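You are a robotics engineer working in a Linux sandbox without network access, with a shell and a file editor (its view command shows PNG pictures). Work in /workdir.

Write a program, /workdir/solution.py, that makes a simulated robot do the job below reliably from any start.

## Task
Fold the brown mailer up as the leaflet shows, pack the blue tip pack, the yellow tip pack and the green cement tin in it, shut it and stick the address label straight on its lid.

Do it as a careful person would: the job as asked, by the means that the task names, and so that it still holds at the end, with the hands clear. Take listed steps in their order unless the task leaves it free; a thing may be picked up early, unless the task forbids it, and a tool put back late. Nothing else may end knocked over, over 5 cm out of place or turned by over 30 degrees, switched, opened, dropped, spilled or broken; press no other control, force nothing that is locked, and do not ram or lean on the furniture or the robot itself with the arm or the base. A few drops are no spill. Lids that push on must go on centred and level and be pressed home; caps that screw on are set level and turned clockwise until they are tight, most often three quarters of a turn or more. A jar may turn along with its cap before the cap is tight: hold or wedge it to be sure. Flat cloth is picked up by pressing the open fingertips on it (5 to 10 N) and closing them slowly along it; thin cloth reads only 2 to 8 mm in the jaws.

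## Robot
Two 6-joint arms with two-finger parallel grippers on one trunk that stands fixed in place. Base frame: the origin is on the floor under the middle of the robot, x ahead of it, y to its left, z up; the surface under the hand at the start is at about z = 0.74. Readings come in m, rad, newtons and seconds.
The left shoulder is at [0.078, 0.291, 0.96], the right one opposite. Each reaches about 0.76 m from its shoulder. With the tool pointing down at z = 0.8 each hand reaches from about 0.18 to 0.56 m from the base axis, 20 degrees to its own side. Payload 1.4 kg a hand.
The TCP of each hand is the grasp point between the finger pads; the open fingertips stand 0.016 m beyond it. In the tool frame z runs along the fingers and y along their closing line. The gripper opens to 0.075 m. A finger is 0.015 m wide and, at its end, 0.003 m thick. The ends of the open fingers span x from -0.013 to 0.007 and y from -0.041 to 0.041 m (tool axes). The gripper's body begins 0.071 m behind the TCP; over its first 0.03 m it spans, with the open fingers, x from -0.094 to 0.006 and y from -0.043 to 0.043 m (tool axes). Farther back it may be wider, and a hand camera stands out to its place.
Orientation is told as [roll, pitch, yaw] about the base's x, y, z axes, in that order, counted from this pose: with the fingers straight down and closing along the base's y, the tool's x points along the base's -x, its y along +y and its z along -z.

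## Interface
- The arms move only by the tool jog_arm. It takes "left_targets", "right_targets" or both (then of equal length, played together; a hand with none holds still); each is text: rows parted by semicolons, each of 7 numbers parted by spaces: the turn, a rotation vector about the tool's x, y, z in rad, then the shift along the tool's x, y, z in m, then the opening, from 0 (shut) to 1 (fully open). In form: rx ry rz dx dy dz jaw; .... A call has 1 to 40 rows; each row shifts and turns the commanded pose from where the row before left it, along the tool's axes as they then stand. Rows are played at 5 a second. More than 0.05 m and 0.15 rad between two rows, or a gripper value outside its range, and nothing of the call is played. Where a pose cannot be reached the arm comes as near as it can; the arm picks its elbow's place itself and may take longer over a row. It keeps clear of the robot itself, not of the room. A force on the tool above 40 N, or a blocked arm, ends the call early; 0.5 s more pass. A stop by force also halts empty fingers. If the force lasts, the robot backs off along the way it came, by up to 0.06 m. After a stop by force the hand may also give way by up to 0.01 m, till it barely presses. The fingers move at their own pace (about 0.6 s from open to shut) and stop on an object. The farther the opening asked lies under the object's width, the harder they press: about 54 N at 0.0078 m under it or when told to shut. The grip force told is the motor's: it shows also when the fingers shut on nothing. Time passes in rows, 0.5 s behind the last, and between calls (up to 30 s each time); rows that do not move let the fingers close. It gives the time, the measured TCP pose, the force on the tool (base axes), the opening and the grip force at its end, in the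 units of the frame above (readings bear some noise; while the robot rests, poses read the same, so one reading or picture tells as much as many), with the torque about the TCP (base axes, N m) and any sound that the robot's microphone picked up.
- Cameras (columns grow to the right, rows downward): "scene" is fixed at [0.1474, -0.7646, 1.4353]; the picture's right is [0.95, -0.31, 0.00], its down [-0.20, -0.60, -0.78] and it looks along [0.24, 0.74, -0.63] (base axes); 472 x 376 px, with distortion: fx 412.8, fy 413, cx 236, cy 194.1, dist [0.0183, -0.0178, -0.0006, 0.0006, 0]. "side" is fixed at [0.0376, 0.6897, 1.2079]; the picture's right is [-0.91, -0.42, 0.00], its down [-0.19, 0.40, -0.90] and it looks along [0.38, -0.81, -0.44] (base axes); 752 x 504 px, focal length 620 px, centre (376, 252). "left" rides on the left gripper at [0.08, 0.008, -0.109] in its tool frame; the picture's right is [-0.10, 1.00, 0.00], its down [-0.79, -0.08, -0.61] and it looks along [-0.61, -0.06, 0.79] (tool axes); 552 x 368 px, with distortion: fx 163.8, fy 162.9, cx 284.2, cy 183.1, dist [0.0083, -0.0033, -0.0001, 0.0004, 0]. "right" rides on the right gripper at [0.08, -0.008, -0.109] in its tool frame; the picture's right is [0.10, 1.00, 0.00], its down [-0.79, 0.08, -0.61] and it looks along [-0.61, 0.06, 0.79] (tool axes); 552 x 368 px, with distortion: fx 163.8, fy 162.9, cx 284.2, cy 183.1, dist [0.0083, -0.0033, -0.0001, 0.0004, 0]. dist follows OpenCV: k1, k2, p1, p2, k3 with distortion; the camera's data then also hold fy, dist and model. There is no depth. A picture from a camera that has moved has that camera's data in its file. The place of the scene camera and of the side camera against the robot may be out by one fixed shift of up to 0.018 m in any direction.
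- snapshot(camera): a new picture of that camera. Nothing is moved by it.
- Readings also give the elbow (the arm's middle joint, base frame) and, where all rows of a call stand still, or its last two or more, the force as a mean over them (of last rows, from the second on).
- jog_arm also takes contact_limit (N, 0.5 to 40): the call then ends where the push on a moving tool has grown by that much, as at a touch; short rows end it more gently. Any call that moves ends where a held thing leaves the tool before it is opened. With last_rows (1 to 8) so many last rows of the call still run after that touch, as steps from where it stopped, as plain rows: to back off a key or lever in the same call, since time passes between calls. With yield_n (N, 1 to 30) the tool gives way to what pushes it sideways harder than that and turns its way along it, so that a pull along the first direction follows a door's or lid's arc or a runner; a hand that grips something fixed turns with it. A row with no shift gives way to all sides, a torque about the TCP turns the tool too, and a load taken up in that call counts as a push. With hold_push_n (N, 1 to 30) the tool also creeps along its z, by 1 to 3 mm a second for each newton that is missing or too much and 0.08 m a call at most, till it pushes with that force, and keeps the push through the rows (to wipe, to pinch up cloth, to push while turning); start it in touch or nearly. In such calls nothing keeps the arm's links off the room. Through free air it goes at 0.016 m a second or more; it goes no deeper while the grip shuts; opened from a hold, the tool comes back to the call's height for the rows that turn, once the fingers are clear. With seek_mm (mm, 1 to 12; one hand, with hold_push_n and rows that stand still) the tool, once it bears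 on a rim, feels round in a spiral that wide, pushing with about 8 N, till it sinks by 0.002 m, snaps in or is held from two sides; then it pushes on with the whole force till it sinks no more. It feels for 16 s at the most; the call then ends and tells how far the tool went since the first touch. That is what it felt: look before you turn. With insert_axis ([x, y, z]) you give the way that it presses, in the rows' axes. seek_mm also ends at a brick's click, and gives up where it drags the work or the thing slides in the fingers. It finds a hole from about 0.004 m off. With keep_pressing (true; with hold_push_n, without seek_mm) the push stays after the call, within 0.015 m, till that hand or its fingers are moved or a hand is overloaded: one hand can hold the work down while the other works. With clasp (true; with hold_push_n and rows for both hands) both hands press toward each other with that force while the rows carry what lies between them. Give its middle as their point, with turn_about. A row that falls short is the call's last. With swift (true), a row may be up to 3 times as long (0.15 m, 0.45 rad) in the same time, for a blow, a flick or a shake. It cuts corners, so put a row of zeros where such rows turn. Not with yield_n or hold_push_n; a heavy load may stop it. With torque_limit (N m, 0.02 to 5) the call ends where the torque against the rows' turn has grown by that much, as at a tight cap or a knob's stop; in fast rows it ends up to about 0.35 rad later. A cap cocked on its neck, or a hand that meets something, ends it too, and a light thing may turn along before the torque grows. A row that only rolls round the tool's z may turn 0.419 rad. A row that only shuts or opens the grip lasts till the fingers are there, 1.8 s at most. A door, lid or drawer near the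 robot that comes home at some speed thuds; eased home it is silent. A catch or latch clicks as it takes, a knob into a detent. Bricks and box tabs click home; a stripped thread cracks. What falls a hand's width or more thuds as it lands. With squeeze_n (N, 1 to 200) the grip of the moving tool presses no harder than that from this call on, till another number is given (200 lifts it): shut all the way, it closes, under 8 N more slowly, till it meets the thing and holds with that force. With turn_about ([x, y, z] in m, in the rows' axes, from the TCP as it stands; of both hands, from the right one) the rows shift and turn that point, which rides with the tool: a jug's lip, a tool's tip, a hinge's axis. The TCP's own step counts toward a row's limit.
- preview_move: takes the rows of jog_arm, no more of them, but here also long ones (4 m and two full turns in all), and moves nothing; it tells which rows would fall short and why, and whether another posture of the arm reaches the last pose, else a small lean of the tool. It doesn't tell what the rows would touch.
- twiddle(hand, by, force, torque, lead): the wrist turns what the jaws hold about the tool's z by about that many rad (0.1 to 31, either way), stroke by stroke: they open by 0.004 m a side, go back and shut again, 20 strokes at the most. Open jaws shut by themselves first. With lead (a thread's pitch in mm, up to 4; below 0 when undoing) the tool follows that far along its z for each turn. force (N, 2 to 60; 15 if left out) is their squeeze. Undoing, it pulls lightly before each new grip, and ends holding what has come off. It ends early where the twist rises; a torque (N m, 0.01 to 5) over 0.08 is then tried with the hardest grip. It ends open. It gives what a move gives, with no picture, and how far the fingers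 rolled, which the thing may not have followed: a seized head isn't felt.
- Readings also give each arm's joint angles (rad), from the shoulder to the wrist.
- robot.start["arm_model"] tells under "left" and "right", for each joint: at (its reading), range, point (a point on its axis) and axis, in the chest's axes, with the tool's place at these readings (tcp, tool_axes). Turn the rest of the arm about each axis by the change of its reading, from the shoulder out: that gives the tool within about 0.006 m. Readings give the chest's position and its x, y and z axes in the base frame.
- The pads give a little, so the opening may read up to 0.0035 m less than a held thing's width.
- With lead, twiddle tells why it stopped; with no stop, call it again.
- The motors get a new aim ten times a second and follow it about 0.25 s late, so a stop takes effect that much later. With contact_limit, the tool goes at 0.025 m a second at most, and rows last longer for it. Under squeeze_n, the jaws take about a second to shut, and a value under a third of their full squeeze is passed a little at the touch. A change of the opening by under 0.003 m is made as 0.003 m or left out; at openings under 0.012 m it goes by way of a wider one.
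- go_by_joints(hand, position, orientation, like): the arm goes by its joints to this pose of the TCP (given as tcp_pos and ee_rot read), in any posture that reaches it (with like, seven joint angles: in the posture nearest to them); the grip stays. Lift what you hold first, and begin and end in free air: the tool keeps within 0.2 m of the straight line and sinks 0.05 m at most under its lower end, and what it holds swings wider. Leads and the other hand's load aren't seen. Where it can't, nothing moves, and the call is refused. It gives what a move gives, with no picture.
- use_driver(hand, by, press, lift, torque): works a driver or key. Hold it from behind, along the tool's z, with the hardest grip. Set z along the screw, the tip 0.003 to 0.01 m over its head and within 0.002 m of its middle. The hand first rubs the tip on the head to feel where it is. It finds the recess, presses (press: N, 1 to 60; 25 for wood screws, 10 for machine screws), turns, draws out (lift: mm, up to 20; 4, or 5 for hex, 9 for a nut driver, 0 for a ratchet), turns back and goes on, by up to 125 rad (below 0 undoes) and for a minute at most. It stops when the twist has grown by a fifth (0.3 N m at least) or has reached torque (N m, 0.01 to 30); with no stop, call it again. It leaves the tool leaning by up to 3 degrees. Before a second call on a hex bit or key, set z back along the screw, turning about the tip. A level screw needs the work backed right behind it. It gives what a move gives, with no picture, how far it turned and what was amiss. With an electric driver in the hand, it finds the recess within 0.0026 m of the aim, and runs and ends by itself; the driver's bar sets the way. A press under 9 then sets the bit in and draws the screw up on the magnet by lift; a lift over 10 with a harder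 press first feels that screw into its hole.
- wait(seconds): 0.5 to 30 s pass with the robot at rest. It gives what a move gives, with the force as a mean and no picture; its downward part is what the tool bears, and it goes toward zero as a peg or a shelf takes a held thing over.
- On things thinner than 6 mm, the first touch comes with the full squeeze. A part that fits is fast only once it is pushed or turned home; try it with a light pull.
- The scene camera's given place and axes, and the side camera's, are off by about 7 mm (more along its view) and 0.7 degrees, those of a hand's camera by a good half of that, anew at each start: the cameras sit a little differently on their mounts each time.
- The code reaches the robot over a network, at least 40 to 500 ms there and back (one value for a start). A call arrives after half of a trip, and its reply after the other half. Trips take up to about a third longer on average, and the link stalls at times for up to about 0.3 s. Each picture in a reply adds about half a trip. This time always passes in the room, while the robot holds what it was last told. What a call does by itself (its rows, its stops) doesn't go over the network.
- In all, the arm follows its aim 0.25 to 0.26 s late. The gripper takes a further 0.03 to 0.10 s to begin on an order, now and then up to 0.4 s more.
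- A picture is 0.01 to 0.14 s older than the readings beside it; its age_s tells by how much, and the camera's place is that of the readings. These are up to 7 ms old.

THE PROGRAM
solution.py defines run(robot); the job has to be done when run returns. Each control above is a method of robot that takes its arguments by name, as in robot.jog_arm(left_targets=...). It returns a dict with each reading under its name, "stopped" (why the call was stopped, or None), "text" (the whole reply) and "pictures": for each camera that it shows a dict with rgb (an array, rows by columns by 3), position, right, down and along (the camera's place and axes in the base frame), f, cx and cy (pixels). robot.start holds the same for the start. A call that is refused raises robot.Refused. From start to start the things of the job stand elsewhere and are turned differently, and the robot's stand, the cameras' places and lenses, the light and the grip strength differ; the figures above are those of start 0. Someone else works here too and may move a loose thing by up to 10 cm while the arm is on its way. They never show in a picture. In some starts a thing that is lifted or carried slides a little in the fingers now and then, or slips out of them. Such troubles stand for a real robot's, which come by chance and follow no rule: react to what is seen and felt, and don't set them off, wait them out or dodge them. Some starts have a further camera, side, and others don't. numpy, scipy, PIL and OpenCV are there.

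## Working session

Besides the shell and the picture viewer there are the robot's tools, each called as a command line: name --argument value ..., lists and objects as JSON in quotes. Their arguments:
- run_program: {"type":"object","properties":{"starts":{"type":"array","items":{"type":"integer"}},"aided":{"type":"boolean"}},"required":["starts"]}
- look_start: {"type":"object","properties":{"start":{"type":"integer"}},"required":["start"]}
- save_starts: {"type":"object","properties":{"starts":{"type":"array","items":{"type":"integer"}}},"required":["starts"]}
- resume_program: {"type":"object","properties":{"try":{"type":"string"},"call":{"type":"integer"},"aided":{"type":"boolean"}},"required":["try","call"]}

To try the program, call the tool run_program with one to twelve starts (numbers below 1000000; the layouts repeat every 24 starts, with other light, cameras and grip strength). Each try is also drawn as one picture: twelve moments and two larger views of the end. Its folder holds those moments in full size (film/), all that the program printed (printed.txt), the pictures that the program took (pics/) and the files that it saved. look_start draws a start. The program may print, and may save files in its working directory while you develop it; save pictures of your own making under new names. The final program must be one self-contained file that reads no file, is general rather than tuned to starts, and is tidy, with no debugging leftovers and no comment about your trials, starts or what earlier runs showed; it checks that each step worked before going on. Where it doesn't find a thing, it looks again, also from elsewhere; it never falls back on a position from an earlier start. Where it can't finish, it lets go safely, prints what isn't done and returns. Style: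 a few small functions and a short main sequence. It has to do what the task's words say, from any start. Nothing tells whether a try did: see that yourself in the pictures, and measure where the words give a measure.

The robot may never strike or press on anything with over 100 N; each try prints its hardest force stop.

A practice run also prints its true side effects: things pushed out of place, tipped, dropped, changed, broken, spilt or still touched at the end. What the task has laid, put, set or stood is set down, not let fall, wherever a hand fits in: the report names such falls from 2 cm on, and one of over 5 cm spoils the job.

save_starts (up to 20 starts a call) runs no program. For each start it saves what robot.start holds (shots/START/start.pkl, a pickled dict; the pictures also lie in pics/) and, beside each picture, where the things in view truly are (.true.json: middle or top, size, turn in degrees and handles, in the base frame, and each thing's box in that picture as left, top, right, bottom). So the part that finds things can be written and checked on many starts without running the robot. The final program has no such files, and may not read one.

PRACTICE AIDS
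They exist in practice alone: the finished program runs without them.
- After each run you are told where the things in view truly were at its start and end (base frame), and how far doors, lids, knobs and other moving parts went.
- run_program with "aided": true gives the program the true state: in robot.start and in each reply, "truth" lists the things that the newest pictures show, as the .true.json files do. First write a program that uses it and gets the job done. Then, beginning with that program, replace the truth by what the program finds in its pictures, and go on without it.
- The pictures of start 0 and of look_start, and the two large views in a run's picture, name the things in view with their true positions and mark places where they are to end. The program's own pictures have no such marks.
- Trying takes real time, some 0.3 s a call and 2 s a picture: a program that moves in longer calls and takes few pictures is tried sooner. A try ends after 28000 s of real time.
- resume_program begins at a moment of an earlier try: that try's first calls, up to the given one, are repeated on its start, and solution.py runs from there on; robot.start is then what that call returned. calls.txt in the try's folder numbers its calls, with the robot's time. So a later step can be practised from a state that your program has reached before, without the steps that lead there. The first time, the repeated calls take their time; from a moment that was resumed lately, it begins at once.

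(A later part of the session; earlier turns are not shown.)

```bash
cd /workdir && ls && ls exp src tools && wc -l src/* exp/prim.py exp/e24.py tools/lib3.py
```

```text
ck
dry.sh
exp
mk.sh
pics
runs
shots
solution.py
src
start0
tools
v
exp:
e1.py
e10.py
e11.py
e12.py
e13.py
e14.py
e15.py
e16.py
e17.py
e18.py
e19.py
e2.py
e20.py
e21.py
e22.py
e23.py
e24.py
e3.py
e4.py
e5.py
e6.py
e7.py
e8.py
e9.py
prim.py
ratchet.py

src:
a_math.py
b_arm.py
c_box.py

tools:
avg.py
ba.py
body.py
cal11.py
cam.py
errm.py
errm2.py
errm3.py
errm4.py
errm5.py
fit1.py
g1.py
g2.py
kin.py
layouts.py
lib0.py
lib1.py
lib2.py
lib3.py
mont.py
pr.py
pr2.py
pr3.py
rect.py
trk.py
   40 src/a_math.py
  131 src/b_arm.py
   62 src/c_box.py
   27 exp/prim.py
   16 exp/e24.py
  115 tools/lib3.py
  391 total
```

```bash
cd /workdir && cat src/a_math.py src/b_arm.py src/c_box.py
```

```text
import cv2
import numpy as np
from scipy.ndimage import map_coordinates
from scipy.spatial.transform import Rotation

U, V, Z = np.eye(3)
HANDS = ('left', 'right')
rad, deg = np.radians, np.degrees


def unit(v):
    v = np.asarray(v, float)
    return v / np.maximum(np.linalg.norm(v, axis=-1, keepdims=True), 1e-12)


def dot(a, b):
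    return (a * b).sum(-1)


def apply(R, v):
    return np.einsum('...ij,...j->...i', R, v)


def exp(v):
    return Rotation.from_rotvec(v).as_matrix()


def log(R):
    return Rotation.from_matrix(R).as_rotvec()


def turn(axis, degrees):
    return exp(unit(axis) * rad(degrees))


def axes(z, x):
    """Tool axes with the fingers along z and the camera side as near to x as can be."""
    z = unit(z)
    x = unit(x - z * dot(z, np.asarray(x))[..., None])
    return np.stack([x, np.cross(z, x), z], -1)


# ---------------------------------------------------------------- the arms

JOINTS = [0, 1, 3, 4, 5, 6]
GAIN = np.array([80, 80, 80, 10, 10, 10.])
FRICTION = np.array([2.5, 4.5, 4, 3, 2.5, 4]) * 1e-3
SAG = rad([.05, .05, .02, .29, .6, 0])
SHOULDER, UPPER, FORE, CRANK, DROP = .02, .264, .2523, .2404, .074
WRIST = np.array([-.044, 0, -.1663])
TIP = np.array([0, 0, .016])
OPEN = .075


def balls_along(a, b, r, n):
    return [(*p, r) for p in np.linspace(a, b, n)]


def hand_balls():
    """Spheres that fill the shut hand, in tool axes, and the way each one goes as the jaws open."""
    finger = [(-.003, .0015, .013, .003), (.003, .0015, .013, .003), (.002, .002, .005, .004), (-.008, .002, .005, .004)]
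    finger += balls_along((.001, .003, -.005), (-.018, .003, -.005), .005, 3)
    finger += balls_along((-.001, .005, -.018), (-.029, .005, -.018), .007, 3)
    finger += balls_along((-.005, .009, -.036), (-.048, .009, -.038), .011, 4)
    finger += balls_along((-.009, .015, -.058), (-.08, .015, -.058), .015, 4)
    body = [b for y in (-.03, 0, .03) for b in balls_along((-.012, y, -.078), (-.076, y, -.078), .018, 3)]
    body += balls_along((-.044, 0, -.105), (-.044, 0, -.166), .031, 3)
    body += balls_along((0, 0, -.125), (.055, 0, -.125), .01, 4) + [(.085, 0, -.117, .02)]
    balls = np.vstack([finger, np.array(finger) * [1, -1, 1, 1], body])
    return balls, np.repeat([.5, -.5, 0], [len(finger), len(finger), len(body)])


HAND, SPREAD = hand_balls()


class Arm:
    """Closed-form kinematics. error holds six joint offsets, then the mount's shift and turn."""

    def __init__(self, model, chest, error):
        self.side = np.sign(model['point'][0][1])
        self.foot = np.array([*model['point'][0][:2], model['point'][1][2]]) + chest
        self.low, self.high = np.array(model['range'])[JOINTS].T
        self.error = error

    def chain(self, q):
        """TCP, tool axes, joint points and joint axes of the nominal arm."""
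        q = np.moveaxis(np.asarray(q), -1, 0)[..., None]
        out = U * np.cos(q[0]) - V * self.side * np.sin(q[0])
        across = np.cross(Z, out)
        way = lambda angle: out * np.sin(angle) + Z * np.cos(angle)
        pitch = q[1] + q[2] + q[3]
        shoulder = self.foot + SHOULDER * out
        elbow = shoulder + UPPER * way(q[1])
        knuckle = elbow + FORE * way(q[1] + q[2] - CRANK)
        wrist = knuckle + DROP * way(pitch)
        swing = way(pitch - np.pi / 2)
        z = way(pitch) * np.sin(q[4]) - across * self.side * np.cos(q[4])
        x = -swing * np.cos(q[5]) + np.cross(z, swing) * self.side * np.sin(q[5])
        R = np.stack([x, np.cross(z, x), z], -1)
        points = np.stack([self.foot + 0 * out, shoulder, elbow, knuckle, wrist, wrist], -2)
        spins = np.stack([0 * out - Z * self.side, across, across, across, swing * self.side, -z * self.side], -2)
        return wrist - R @ WRIST, R, points, spins

    def joints(self, tcp, R):
        """Nominal joint angles for a pose; out of reach, the elbow's angle is below its range."""
        wrist = tcp + R @ WRIST - self.foot
        out = unit(wrist * [1, 1, 0])
        z = R[..., 2]
        pitch = np.arctan2(-dot(z, out), -z[..., 2]) + np.pi
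        r = dot(wrist, out) - SHOULDER - DROP * np.sin(pitch)
        h = wrist[..., 2] - DROP * np.cos(pitch)
        c = (r * r + h * h - UPPER ** 2 - FORE ** 2) / (2 * UPPER * FORE)
        bend = np.arccos(np.clip(c, -1, 1))
        q1 = np.arctan2(r, h) - np.arctan2(FORE * np.sin(bend), UPPER + FORE * np.cos(bend))
        swing = -out * np.cos(pitch)[..., None] + Z * np.sin(pitch)[..., None]
        return np.stack([-self.side * np.arctan2(out[..., 1], out[..., 0]), q1,
                         bend + CRANK - 10 * np.maximum(c - 1, 0), pitch - q1 - bend - CRANK,
                         np.arccos(np.clip(-self.side * dot(z, np.cross(Z, out)), -1, 1)),
                         np.arctan2(self.side * dot(R[..., 0], np.cross(z, swing)), -dot(R[..., 0], swing))], -1)

    def slack(self, q):
        """How far the joints are from their ends and from a stretched elbow."""
        return np.minimum(np.minimum(q - self.low, self.high - q).min(-1), q[..., 2] - CRANK - .15)

    def effort(self, q, force, point=TIP):
        """Joint torques that put a force on the work at a point of the tool."""
        tcp, R, points, spins = self.chain(q)
        return dot(np.cross(spins, (tcp + apply(R, point))[..., None, :] - points), np.asarray(force)[..., None, :])

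    def sag(self, q, effort=0):
        """How far the links stand from their readings, by offsets and under load."""
        tcp, R, points, spins = self.chain(q)
        middles = np.stack([points[..., 1:3, :].mean(-2), points[..., 2:4, :].mean(-2), points[..., 4, :],
                            tcp + R @ [-.03, 0, -.09]], -2)
        borne = np.array([[12, 10, 8, 8], [12, 10, 8, 8], [0, 10, 8, 8], [0, 0, 8, 8], [0, 0, 0, 8], [0, 0, 0, 8]])
        load = dot(np.cross(borne @ middles - borne.sum(1)[:, None] * points, -Z), spins) - effort
        return self.error[:6] + SAG * load + np.tanh(load / .1) * [0, 0, 0, .0024, 0, 0]

    def true(self, q, effort=0):
        """The chain as it truly stands at these readings."""
        tcp, R, points, spins = self.chain(q + self.sag(q, effort))
        B = exp(self.error[9:12])
        place = lambda p: (p - self.foot) @ B.T + self.foot + self.error[6:9]
        return place(tcp), B @ R, place(points), spins @ B.T

    def readings(self, tcp, R, force=np.zeros(3), point=TIP):
        """Readings at which the tool truly has this pose, and the torques for the force."""
        B = exp(self.error[9:12])
        q = self.joints((tcp - self.foot - self.error[6:9]) @ B + self.foot, B.T @ R)
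        effort = self.effort(q, force, point)
        return q - self.sag(q, effort), effort

    def balls(self, q, jaw):
        """Spheres that fill hand and arm: centres and radii."""
        tcp, R, points, spins = self.true(q)
        hand = HAND[:, :3] + SPREAD[:, None] * V * np.asarray(jaw)[..., None, None]
        shoulder, elbow, knuckle, wrist = (points[..., k, :] for k in (1, 2, 3, 4))
        swing, down = spins[..., 4, :] * self.side, unit(wrist - knuckle)
        crook = elbow + .06 * np.cross(unit(knuckle - elbow), spins[..., 2, :])
        arm = [wrist - .072 * swing, wrist - .035 * swing, wrist + .035 * swing, wrist + .07 * swing + .022 * down,
               wrist + .07 * swing - .015 * down, knuckle + .015 * down]
        arm += [crook + (knuckle - crook) * k for k in np.linspace(0, .84, 6)]
        arm += [shoulder + (elbow - shoulder) * k for k in np.linspace(.25, 1, 4)]
        centres = np.concatenate([tcp[..., None, :] + hand @ np.swapaxes(R, -1, -2), np.stack(arm, -2)], -2)
        return centres, np.r_[HAND[:, 3], .032, .032, .032, .028, .028, .05, [.035] * 6, [.045] * 4]


def gap_between(a, b):
    """Least distance between two sets of spheres."""
    d = dot(a[0], a[0])[..., :, None] + dot(b[0], b[0])[..., None, :] - 2 * a[0] @ np.swapaxes(b[0], -1, -2)
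    return (np.sqrt(np.maximum(d, 0)) - a[1][:, None] - b[1]).min((-1, -2))
# ---------------------------------------------------------------- the mailer

TABLE, CARD = .74, .003
SIDES = {'left': -1, 'right': 1}


def mirrored(half):
    return half + [(-u, v) for u, v in half[::-1]]


def blank():
    """Every panel of the flat blank: parent, a point of its crease, the way it points, and its outline."""
    ear = [(.095, .062), (.1478, .062), (.1478, .1118), (.1238, .1254), (.095, .1278)]
    wing = [(.087, .1305), (.095, .1305), (.1211, .145), (.137, .1598), (.1515, .1786), (.1515, .2104), (.087, .2333)]
    panels = {
        'base': (None, (0, 0), U, mirrored([(.0982, -.0563), (.0982, .0563)])),
        'front': ('base', (0, -.0563), -V, mirrored([(.095, -.1295), (.095, -.0563)])),
        'back': ('base', (0, .0563), V, mirrored([(.095, .0563), (.095, .1298)])),
        'lid': ('back', (0, .1298), V, mirrored([(.087, .1298), (.087, .2388)])),
        'tuck': ('lid', (0, .2388), V, mirrored([(.083, .2388), (.0828, .2885), (.0784, .2978), (.0684, .3065)]))}
    for side, s in SIDES.items():
        for name, parent, hinge, outline in [
                ('front ear', 'front', (.095, -.095), [(u, -v) for u, v in ear[::-1]]),
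                ('back ear', 'back', (.095, .095), ear), ('wing', 'lid', (.087, .185), wing),
                ('outer', 'base', (.0982, 0), [(.0982, -.0582), (.1712, -.0582), (.1712, .0582), (.0982, .0582)]),
                ('top', side + ' outer', (.1712, 0), [(.1712, -.056), (.178, -.0541), (.178, .0541), (.1712, .056)]),
                ('inner', side + ' top', (.178, 0), [(.178, -.0541), (.25, -.051), (.25, .051), (.178, .0541)])]:
            panels[f'{side} {name}'] = (parent, (s * hinge[0], hinge[1]), s * U, [(s * u, v) for u, v in outline[::s]])
    return {name: Panel(*spec) for name, spec in panels.items()}


class Panel:
    def __init__(self, parent, hinge, way, outline):
        self.parent, self.way, self.axis = parent, way, np.cross(way, Z)
        self.hinge = np.array([*hinge, CARD / 2])
        self.outline = np.c_[outline, np.full(len(outline), CARD / 2)]
        self.normals = unit(np.cross(np.roll(self.outline, -1, 0) - self.outline, Z))
        self.length = dot(self.outline - self.hinge, way).max()


PANELS = blank()


def fold(angles):
    """Turn and shift that carry each panel from the flat blank to its place, for crease angles in degrees."""
    frames = {'base': (np.eye(3), np.zeros(3))}
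    for name, panel in list(PANELS.items())[1:]:
        R, t = frames[panel.parent]
        T = turn(panel.axis, angles.get(name, 0))
        frames[name] = R @ T, t + R @ (panel.hinge - T @ panel.hinge)
    return frames


def card_gap(centres, radii, angles, skip=()):
    """Least distance of spheres, given in the mailer's frame, from its panels."""
    gap = np.full(centres.shape[:-2], np.inf)
    for name, (R, t) in fold(angles).items():
        if name not in skip:
            panel, p = PANELS[name], (centres - t) @ R
            beside = np.maximum((p @ panel.normals.T - dot(panel.outline, panel.normals)).max(-1), 0)
            gap = np.minimum(gap, (np.hypot(beside, p[..., 2] - CARD / 2) - radii).min(-1) - CARD / 2)
    return gap
```

```bash
cd /workdir && cat tools/lib3.py exp/prim.py exp/e24.py
```

```text
import os, pickle, time, itertools
np.set_printoptions(precision=4,suppress=True,linewidth=200)
H=HANDS; DOWN=np.diag([-1.,1,-1]); HEEL=np.array([.006,0,.016]); TOE=np.array([-.006,0,.016]); OTHER=dict(zip(H,H[::-1]))
def notes(r):
    return ' // '.join(l for l in r['text'].split('\n') if l and not l.startswith(('t:','left_','right_','chest','left joints','right joints','stops so far')))
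def truth(r,name):
    for t in r.get('truth',[]):
        if t['name']==name: return t
def angles(r):
    return {''.join(w[0] for w in t['name'][13:].split()):t['now'] for t in r.get('truth',[]) if 'now' in t}
def mm(v): return np.round(np.array(v)*1e3,1).tolist()
class G:
    def __init__(s,p,R,jaw=0,F=(0,0,0),pt=TIP): s.p=np.array(p,float); s.R=R; s.jaw=jaw; s.F=np.array(F,float); s.pt=np.array(pt,float)
    def but(s,**k): return G(**{**s.__dict__,**k})
    def by(s,d,**k): return s.but(p=s.p+d,**k)
    def at(s,pt): return s.but(p=s.p+s.R@(np.array(pt)-s.pt),pt=pt)
    def moved(s,R,t): return s.but(p=R@s.p+t,R=R@s.R,F=R@s.F)
    def turned(s,o,axis,d): R=turn(axis,d); return s.moved(R,o-R@o)
    def tcp(s): return s.p-s.R@s.pt
class Bot:
    fstep=6
    def __init__(s,robot,start,ck=None):
        s.r=robot; s.last=robot.start; cal=pickle.load(open('/workdir/ck/cal.pkl','rb'))
        if ck: s.am,s.cmd,goal,s.n,s.M=pickle.load(open('/workdir/ck/'+ck+'.pkl','rb'))
        else: s.am=robot.start['arm_model']; s.n=0; s.sync(); s.see()
        s.C={h:Arm(s.am[h],np.array([0,0,.96]),cal[start,h][:12]) for h in H}
        s.goal={h:G(**goal[h]) if ck else G(*s.C[h].true(s.q(h))[:2],s.last[h+'_width'],pt=[0,0,0]) for h in H}
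    def see(s):
        t=truth(s.last,'brown mailer')
        if t: s.M=turn(Z,t['yaw']),np.array([*t['centre'][:2],.74])
        return t and (t['centre'],t['yaw'],t['tilt'])
    def sync(s): s.cmd={h:(np.array(s.last[h+'_tcp_pos']),Rotation.from_euler('xyz',s.last[h+'_ee_rot']).as_matrix()@DOWN) for h in H}
    def q(s,h): return np.array(s.last[h+'_joint angles'])[JOINTS]
    def where(s,h):
        g=s.goal[h]; C=s.C[h]; q=s.q(h); p,R=C.true(q,C.effort(q,g.F,g.pt))[:2]; return (p+R@g.pt-s.M[1])@s.M[0],deg(log(R@g.R.T)@s.M[0])
    def tell(s,h): p,r=s.where(h); return '%s %s %s F%s'%(h[0],mm(p),r.round().astype(int).tolist(),s.force(h).round(1).tolist())
    def force(s,h):
        C=s.C[h]; q=s.q(h); d=C.joints(*s.cmd[h])-q; J=np.array([C.effort(q,e,s.goal[h].pt) for e in np.eye(3)]).T/GAIN[:,None]/FRICTION[:,None]
        return np.linalg.lstsq(J,d/FRICTION,rcond=None)[0]@s.M[0]
    def qs(s,h,gs,cmd=0):
        gs=[g.moved(*s.M) for g in gs]; q,t=s.C[h].readings(np.array([g.tcp() for g in gs]),np.array([g.R for g in gs]),np.array([g.F for g in gs]),np.array([g.pt for g in gs])); return q+cmd*t/GAIN
    def check(s,h,gs,other=None):
        "slack (rad), table, stand, other-arm clearances per goal"
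        C=s.C[h]; q=s.qs(h,gs); c,r=C.balls(q,np.array([g.jaw for g in gs])); o=OTHER[h]; n=len(HAND); up=np.r_[HAND[:,2]<-.02,[True]*(len(r)-n)]
        ob=s.C[o].balls(s.qs(o,other),np.array([g.jaw for g in other])) if other else s.C[o].balls(s.q(o)[None],np.array([s.goal[o].jaw]))
        gap=np.min([gap_between((c,r),(x,ob[1])) for x in ob[0]],0)
        if other:
            cc=C.balls(s.qs(h,gs,1),np.array([g.jaw for g in gs])); oc=s.C[o].balls(s.qs(o,other,1),np.array([g.jaw for g in other]))[0]
            gap=np.min([gap]+[gap_between(cc,(x,r)) for x in oc],0)
        return np.c_[C.slack(q),(c[...,2]-r)[:,up].min(1)-.743,np.maximum(c[:,:n,0]-r[:n]-.17,c[:,:n,2]-r[:n]-.85).min(1),gap]
    def best(s,h,cands,other=None,cap=(.25,.02,.02,.04),cost=None):
        keys=list(cands); P=[cands[k] if type(cands[k])==list else [cands[k]] for k in keys]; flat=[g for p in P for g in p]
        ok=s.C[h].slack(s.qs(h,flat)).reshape(len(P),-1).min(1)>.02; keys=[k for k,o in zip(keys,ok) if o]; P=[p for p,o in zip(P,ok) if o]
        c=s.check(h,[g for p in P for g in p],other).reshape(len(P),-1,4).min(1); sc=np.minimum(c/cap,1).min(1)+.1*np.minimum(c/cap,1).mean(1)-(np.array([cost(k) for k in keys]) if cost else 0)
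        i=sc.argmax(); print('best',h,keys[i],c[i].round(3)); g=cands[keys[i]]; return g if type(g)==list else g.but(F=[0,0,0])
    def path(s,h,wps,step,rstep,free):
        g=s.goal[h]; C=s.C[h]; q,t=C.readings(g.tcp(),g.R,g.F,g.pt); d=t/GAIN; out=[]; sg=np.zeros(6)
        for w in wps:
            w=w.moved(*s.M); g=g.at(w.pt)
            if free:
                q1=C.readings(w.tcp(),w.R)[0]; assert C.slack(q1)>-.02,('IK',h,w.p,q1)
                n=int(abs(q1-q).max()/.11)+1; out+=[(q+(q1-q)*i/n+d*(1-i/n),w.jaw) for i in range(1,n+1)]; q=q1; d=0
            else:
                r=log(g.R.T@w.R); n=max(1,int(np.ceil(max(np.linalg.norm(w.p-g.p)/step,np.linalg.norm(r)/rstep,np.linalg.norm(w.F-g.F)/s.fstep)-1e-6)))
                for k in np.arange(1,n+1)/n:
                    m=w.but(p=g.p+(w.p-g.p)*k,R=g.R@exp(r*k),F=g.F+(w.F-g.F)*k); q1,t=C.readings(m.tcp(),m.R,m.F,m.pt); d=t/GAIN; assert C.slack(q1)>-.03,('IK',h,m.p,q1)
                    sg=np.where(abs(q1-q)>5e-4,np.sign(q1-q),sg); q=q1; out.append((q+d+FRICTION*sg,w.jaw))
            g=w
        s.goal[h]=g; fine=[]; p0,R0=s.cmd[h]
        for q,j in out:
            q=np.clip(q,C.low+.005,C.high-.005); q[2]=max(q[2],CRANK+.05)
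            p,R=C.chain(q)[:2]; d=log(R0.T@R); n=int(max(np.linalg.norm(p-p0)/0.048,np.linalg.norm(d)/0.145))+1
            fine+=[(p0+(p-p0)*i/n,R0@exp(d*i/n),min(1,j/.075)) for i in range(1,n+1)]; p0,R0=p,R
        return fine
    def call(s,name,**kw):
        r=getattr(s.r,name)(**kw); s.n+=1
        if 't' in r: s.last=r
        return r
    def snap(s,*cams):
        a={}
        for c in cams: a.update(angles(s.call('snapshot',camera=c)))
        return ' '.join('%s=%g'%(k,v) for k,v in sorted(a.items()) if abs(v)>.15)
    def g(s,h): R,t=s.M; return s.goal[h].moved(R.T,-R.T@t)
    def go(s,left=None,right=None,step=0.03,rstep=0.1,free=False,**kw):
        paths={h:s.path(h,w if type(w)==list else [w],step,rstep,free) for h,w in (('left',left),('right',right)) if w}
        n=max(len(v) for v in paths.values())
        for k in range(0,n,40):
            a={}
            for h,v in paths.items():
                rows=[]
                for i in range(k,min(n,k+40)):
                    p,R,j=v[min(i,len(v)-1)]; p0,R0=s.cmd[h]
                    rows.append(' '.join('%.5f'%x for x in np.r_[log(R0.T@R),R0.T@(p-p0),j])); s.cmd[h]=(p,R)
                a[h+'_targets']=';'.join(rows)
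            r=s.call('jog_arm',**a,**kw)
            if notes(r): print('NOTE',notes(r)[:160])
            if r['stopped'] or 'out of reach' in r['text']:
                s.sync()
                if 'contact_limit' not in kw: raise SystemExit
                break
        return s.last
    def save(s,name):
        pickle.dump((s.am,s.cmd,{h:g.__dict__ for h,g in s.goal.items()},s.n,s.M),open('/workdir/ck/'+name+'.pkl','wb')); print('CK',name,s.n)
    def nat(s,h,p,tilt,spin=0,az=0):
        R,t=s.M; d=(R@np.array(p)+t-s.C[h].foot)*[1,1,0]; d=turn(Z,az)@unit(d)@R
        return axes(d*np.sin(rad(tilt))-Z*np.cos(rad(tilt)),-d)@turn(Z,spin)
    def holders(s,h,pts,jaw=.07,F=0):
        return {(p,t,az,fl):G([*p,.003],s.nat(h,[*p,0],t,fl,az),jaw,[0,0,-F],pt=TOE if fl else HEEL) for p in pts for t in(0,15,30,42) for az in range(-120,121,30) for fl in(0,180)}
def pad(R,w,toward): return np.array([0,-w/2*np.sign(R[:,1]@toward),.016])
class Fake:
    "dry run: no physics"
    def __init__(s,start):
        import json,glob
        s.start=pickle.load(open(f'/workdir/shots/{start}/start.pkl','rb')); s.start['truth']=[t for f in glob.glob(f'/workdir/shots/{start}/pics/*.true.json') for t in json.load(open(f))['things']]; s.start.update(text='',stopped=None)
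    def __getattr__(s,n): return lambda **k:s.start
def crease(name,A):
    if name=='rock': return PANELS['back'].hinge,-U,-V,Z
    P=PANELS[name]; R,t=fold(A)[P.parent]; return R@P.hinge+t,R@P.axis,R@P.way,R@Z
def flap(name,A,a):
    o,ax,d,n=crease(name,A); T=turn(ax,a); return o,ax,T@d,T@n
def lift_path(name,A,along,sx,W,push,tau,to,L=None,lean=12,k=.7):
    o,ax,d,n=crease(name,A); L=L or PANELS[name].length; R0=axes(-Z,ax*sx); c=pad(R0,W,-d)
    g=G(o+ax*along+d*(L+.006)-Z*.001,turn(-ax,lean)@R0,W,pt=c); g1=g.by(-d*.007,F=-d*push-Z*2)
    def at(a):
        _,_,r,t=flap(name,A,a); return G(o+ax*along+r*(L-.001)-t*.001,turn(-ax,lean-k*a)@R0,W,-r*push+t*tau*min(1,a/14),c)
    return g,g1,at
def do_lift(b,h,g,g1,at,to,stops=()):
    out=unit(g.p-g1.p); b.fstep=1.5
    b.go(**{h:[g,g.but(F=[0,0,-3]),g1.but(F=-out*3-Z*3),g1.but(F=g1.F-Z)]},step=.003); print('push',b.tell(h)); a0=0
    for a1 in (*stops,to):
        b.go(**{h:[at(a) for a in np.linspace(a0,a1,int((a1-a0)/3)+2)]},rstep=1); print('lift',a1,b.tell(h),b.snap(h)); a0=a1
    b.fstep=6; e=b.g(h); b.go(**{h:[e.by(out*.008,F=[0,0,0]),e.by(out*.025+Z*.01,F=[0,0,0])]})
def sweep(name,A,along,sx,W,a,lean,s=.015,tau=2,push=2,L=None,tilt=0):
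    "rear pad pushes the outer face; lean>0: hand leans to the outside"
    o,ax,d,n=crease(name,A); L=L or PANELS[name].length; R0=axes(-n,ax*sx); R=turn(-ax,lean)@turn(d,tilt)@R0; c=pad(R0,W,-d)
    _,_,r,t=flap(name,A,a); e=o+ax*along+r*L-t*.0015; f=turn(-ax,lean)@-n
    return G(e+s*(f if f@t<0 else -r),R,W,-r*push+t*tau,c)

def place(b,h,hold,F=28,up=.04):
    g=b.g(h)
    if g.F.any(): b.go(**{h:[g.but(F=[0,0,0]),g.by([0,0,up],F=[0,0,0])]})
    b.go(**{h:hold.by([0,0,up])},free=True); b.go(**{h:[hold,hold.but(F=[0,0,-F])]})
def run(robot):
    b=Bot(robot,11); W=.04; A={}; cap=(.15,.008,.01,.022)
    g,g1,at=lift_path('rock',A,-.035,-1,W,6.5,1.8,40,L=.184,lean=12,k=.7)
    sw=lambda a,W=.075,**k: sweep('front',A,-.05,-1,W,a,np.interp(a,[15,60,120,165],[25,20,5,0]),**{'tau':3,'push':2,**k})
    holdA=b.best('left',b.holders('left',[(u,.1) for u in(-.07,-.05,-.03,-.01)],.05,22),[g,g1,at(15),at(32),sw(12)],cap=cap,cost=lambda k:-k[0][0]*3)
    holdB=b.best('left',b.holders('left',[(u,0) for u in(-.07,-.05,-.03,-.01)],.05,22),[sw(12),sw(30),sw(60)],cap=cap,cost=lambda k:-k[0][0]*3)
    holdC=b.best('left',b.holders('left',[(u,.05) for u in(-.11,-.09,-.07,-.05,-.03,-.01)],.04,22),[sw(a,.03) for a in(60,90,115,140,168)],cap=cap,cost=lambda k:-k[0][0]*3)
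    b.go(right=g.by([0,0,.06]),free=True); b.go(right=g.by([0,0,.015])); place(b,'left',holdA,22); b.save('h')
    do_lift(b,'right',g,g1,at,30,(10,20)); print('rest',b.snap('right'),b.see()); b.snap('side')
    e=sw(12,tau=0,push=0,s=.015); b.go(right=[e.by([0,-.025,.06]),e.by([0,-.02,0]),e],step=.01); print(b.tell('right'))
    place(b,'left',holdB,22); print('on base',b.snap('right'),b.see(),b.tell('right')); b.save('i')
    def S(a0,a1,W): b.go(right=[sw(a,W) for a in np.linspace(a0,a1,int((a1-a0)/6)+1)]); print(a1,mm(sw(a1).p),b.tell('right'),b.snap('right'))
    S(14,32,.075); S(32,62,.075); b.go(right=[sw(a,tau=0,push=0) for a in(45,30,18)]); b.go(right=sw(18,.03,tau=0,push=0)); print('rest',b.snap('right'),b.see())
    place(b,'left',holdC,22); b.save('f')
    S(24,90,.03); S(90,140,.03); S(140,170,.03)
    b.go(right=[sw(a,.03,tau=0,push=0) for a in(160,145,130,115,100,85,70)]); print('rest',b.snap('right','side'),b.see()); b.save('g')
```

run_program --starts '[11]' --aided true

```text
start 11: the program ran to its end; ended at 55 s after 38 calls; force stops 0; side effects: parcel front is still touched; parcel left back ear is still touched; parcel left side is still touched; picture: runs/037_start11/film.png
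truly, at the start (base frame, m): brown mailer middle [0.421, -0.001, 0.741], turned -98.0 degrees; blue tip pack middle [0.369, 0.274, 0.749], turned -116.0 degrees; brown mailer inside top [0.425, -0.001, 0.743], turned -98.0 degrees; yellow tip pack middle [0.551, 0.285, 0.749], turned 166.0 degrees; green cement tin middle [0.632, 0.184, 0.748], turned 66.0 degrees; address label middle [0.54, -0.367, 0.815], turned -99.0 degrees; brown mailer right front ear middle [0.313, -0.107, 0.741], turned to -0.0 degrees (shut 90.0, open 0.0); brown mailer right outer wall middle [0.402, -0.135, 0.741], turned to -0.0 degrees (shut 90.0, open 0.0); brown mailer right wall top middle [0.396, -0.174, 0.741], turned to 0.0 degrees (shut 90.0, open 0.0); brown mailer right inner wall middle [0.391, -0.213, 0.741], turned to 0.0 degrees (shut 90.0, open 0.0); brown mailer front wall middle [0.329, 0.012, 0.741], turned to -0.0 degrees (shut 90.0, open 0.0); brown mailer right back ear middle [0.495, -0.133, 0.741], turned to 0.0 degrees (shut 90.0, open 0.0); brown mailer back wall middle [0.513, -0.014, 0.741], turned to -0.0 degrees (shut 90.0, open 0.0); brown mailer left front ear middle [0.347, 0.131, 0.741], turned to -0.0 degrees (shut 90.0, open 0.0); brown mailer right lid wing middle [0.587, -0.139, 0.741], turned to 0.0 degrees (shut 90.0, open 0.0); brown mailer left outer wall middle [0.439, 0.133, 0.741], turned to -0.0 degrees (shut 90.0, open 0.0)
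truly, at the end (base frame, m): brown mailer middle [0.437, -0.01, 0.742], turned -90.0 degrees; blue tip pack middle [0.369, 0.274, 0.749], turned -116.0 degrees; brown mailer inside top [0.441, -0.01, 0.743], turned -90.0 degrees; yellow tip pack middle [0.551, 0.285, 0.749], turned 166.0 degrees; green cement tin middle [0.632, 0.184, 0.748], turned 66.0 degrees; address label middle [0.54, -0.367, 0.815], turned -99.0 degrees; brown mailer left back ear middle [0.528, 0.111, 0.741], turned to -0.0 degrees (shut 90.0, open 0.0); brown mailer left outer wall middle [0.436, 0.125, 0.741], turned to -0.0 degrees (shut 90.0, open 0.0); brown mailer front wall middle [0.361, -0.011, 0.772], turned to 56.5 degrees (shut 90.0, open 0.0); brown mailer left wall top middle [0.436, 0.165, 0.741], turned to 0.0 degrees (shut 90.0, open 0.0); brown mailer right front ear middle [0.363, -0.131, 0.771], turned to -0.0 degrees (shut 90.0, open 0.0); brown mailer left inner wall middle [0.436, 0.204, 0.742], turned to -0.0 degrees (shut 90.0, open 0.0); brown mailer back wall middle [0.531, -0.009, 0.742], turned to 0.0 degrees (shut 90.0, open 0.0); brown mailer left front ear middle [0.361, 0.109, 0.771], turned to 0.0 degrees (shut 90.0, open 0.0); brown mailer left lid wing middle [0.62, 0.106, 0.742], turned to 1.4 degrees (shut 90.0, open 0.0); brown mailer right outer wall middle [0.439, -0.145, 0.742], turned to -0.0 degrees (shut 90.0, open 0.0)
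truly, parts that move: brown mailer right front ear turns from 90 (shut) to 0 (open) degrees: -0 at the start, -0 to -0 on the way, -0 at the end; brown mailer right outer wall turns from 90 (shut) to 0 (open) degrees: -0 at the start, -0 to 1 on the way, -0 at the end; brown mailer right wall top turns from 90 (shut) to 0 (open) degrees: 0 at the start, 0 to 0 on the way, 0 at the end; brown mailer right inner wall turns from 90 (shut) to 0 (open) degrees: 0 at the start, 0 to 0 on the way, 0 at the end; brown mailer front wall turns from 90 (shut) to 0 (open) degrees: -0 at the start, -0 to 100.2 on the way, 56.5 at the end; brown mailer right back ear turns from 90 (shut) to 0 (open) degrees: 0 at the start, 0 to 0 on the way, 0 at the end; brown mailer back wall turns from 90 (shut) to 0 (open) degrees: -0 at the start, -0 to 26.4 on the way, 0 at the end; brown mailer left front ear turns from 90 (shut) to 0 (open) degrees: -0 at the start, -0 to -0 on the way, 0 at the end
best left ((-0.05, 0.1), 42, -60, 0) [0.896 0.022 0.299 0.026]
best left ((-0.07, 0), 42, -90, 0) [0.246 0.024 0.204 0.021]
best left ((-0.11, 0.05), 42, -90, 0) [0.259 0.023 0.263 0.035]
CK h 4
push r [35.3, -127.6, 0.4] [0, 0, 0] F[-0.2, 6.8, -3.9]
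lift 10 r [38.6, -122.8, 31.5] [0, -1, 0] F[-0.5, 6.1, 1.7] bw=8.1 fw=3.8 low=1 row=0.7
lift 20 r [39.2, -114.0, 63.9] [0, -1, 0] F[-0.3, 6.1, -0.5] bw=16.6 fw=7.7 l=0.2 low=1.1 row=0.8
lift 30 r [39.7, -100.1, 92.2] [1, -1, 0] F[-0.5, 5.7, -1.2] bw=26.4 fw=7.8 l=0.3 low=1.5 row=1
rest bw=3.5 l=0.3 low=0.6 ([0.423, -0.003, 0.745], -97.0, 4)
r [49.5, -123.3, 1.3] [0, 0, 0] F[-0.1, 0.6, -1.2]
on base bw=5 fw=5.3 lbe=1 low=0.5 ([0.424, -0.003, 0.741], -97.0, 0) r [49.8, -125.1, 1.1] [-1, 0, 0] F[-0.1, 0.8, -1.2]
CK i 19
32 [50.0, -113.3, 25.2] r [51.6, -120.7, 19.1] [-1, -1, 0] F[0.0, 3.7, 4.1] bw=5 fw=19.9 lbe=1 low=0.5
62 [50.0, -87.0, 51.3] r [53.3, -100.4, 47.5] [-3, -1, 0] F[0.1, 5.6, -0.4] bw=5 fw=47.3 lbe=1 low=0.5
rest bw=5 fw=20.6 lbe=1 low=0.5 ([0.426, -0.004, 0.741], -95.0, 0)
CK f 29
90 [50.0, -57.8, 59.7] r [52.2, -61.4, 57.5] [-1, 0, 0] F[0.1, 3.1, -1.5] fw=78.2 llw=0.4
140 [50.0, -12.7, 40.1] r [55.8, -41.9, 36.7] [-6, -1, 0] F[0.2, 3.8, -3.3] fw=95.4 llw=0.4
170 [50.0, 0.8, 13.1] r [56.5, -41.4, 13.5] [-9, -2, 0] F[0.3, 3.9, -4.4] fw=99.9
rest fw=56.5 llw=1.4 ([0.437, -0.01, 0.742], -90.0, 0)
CK g 38
```

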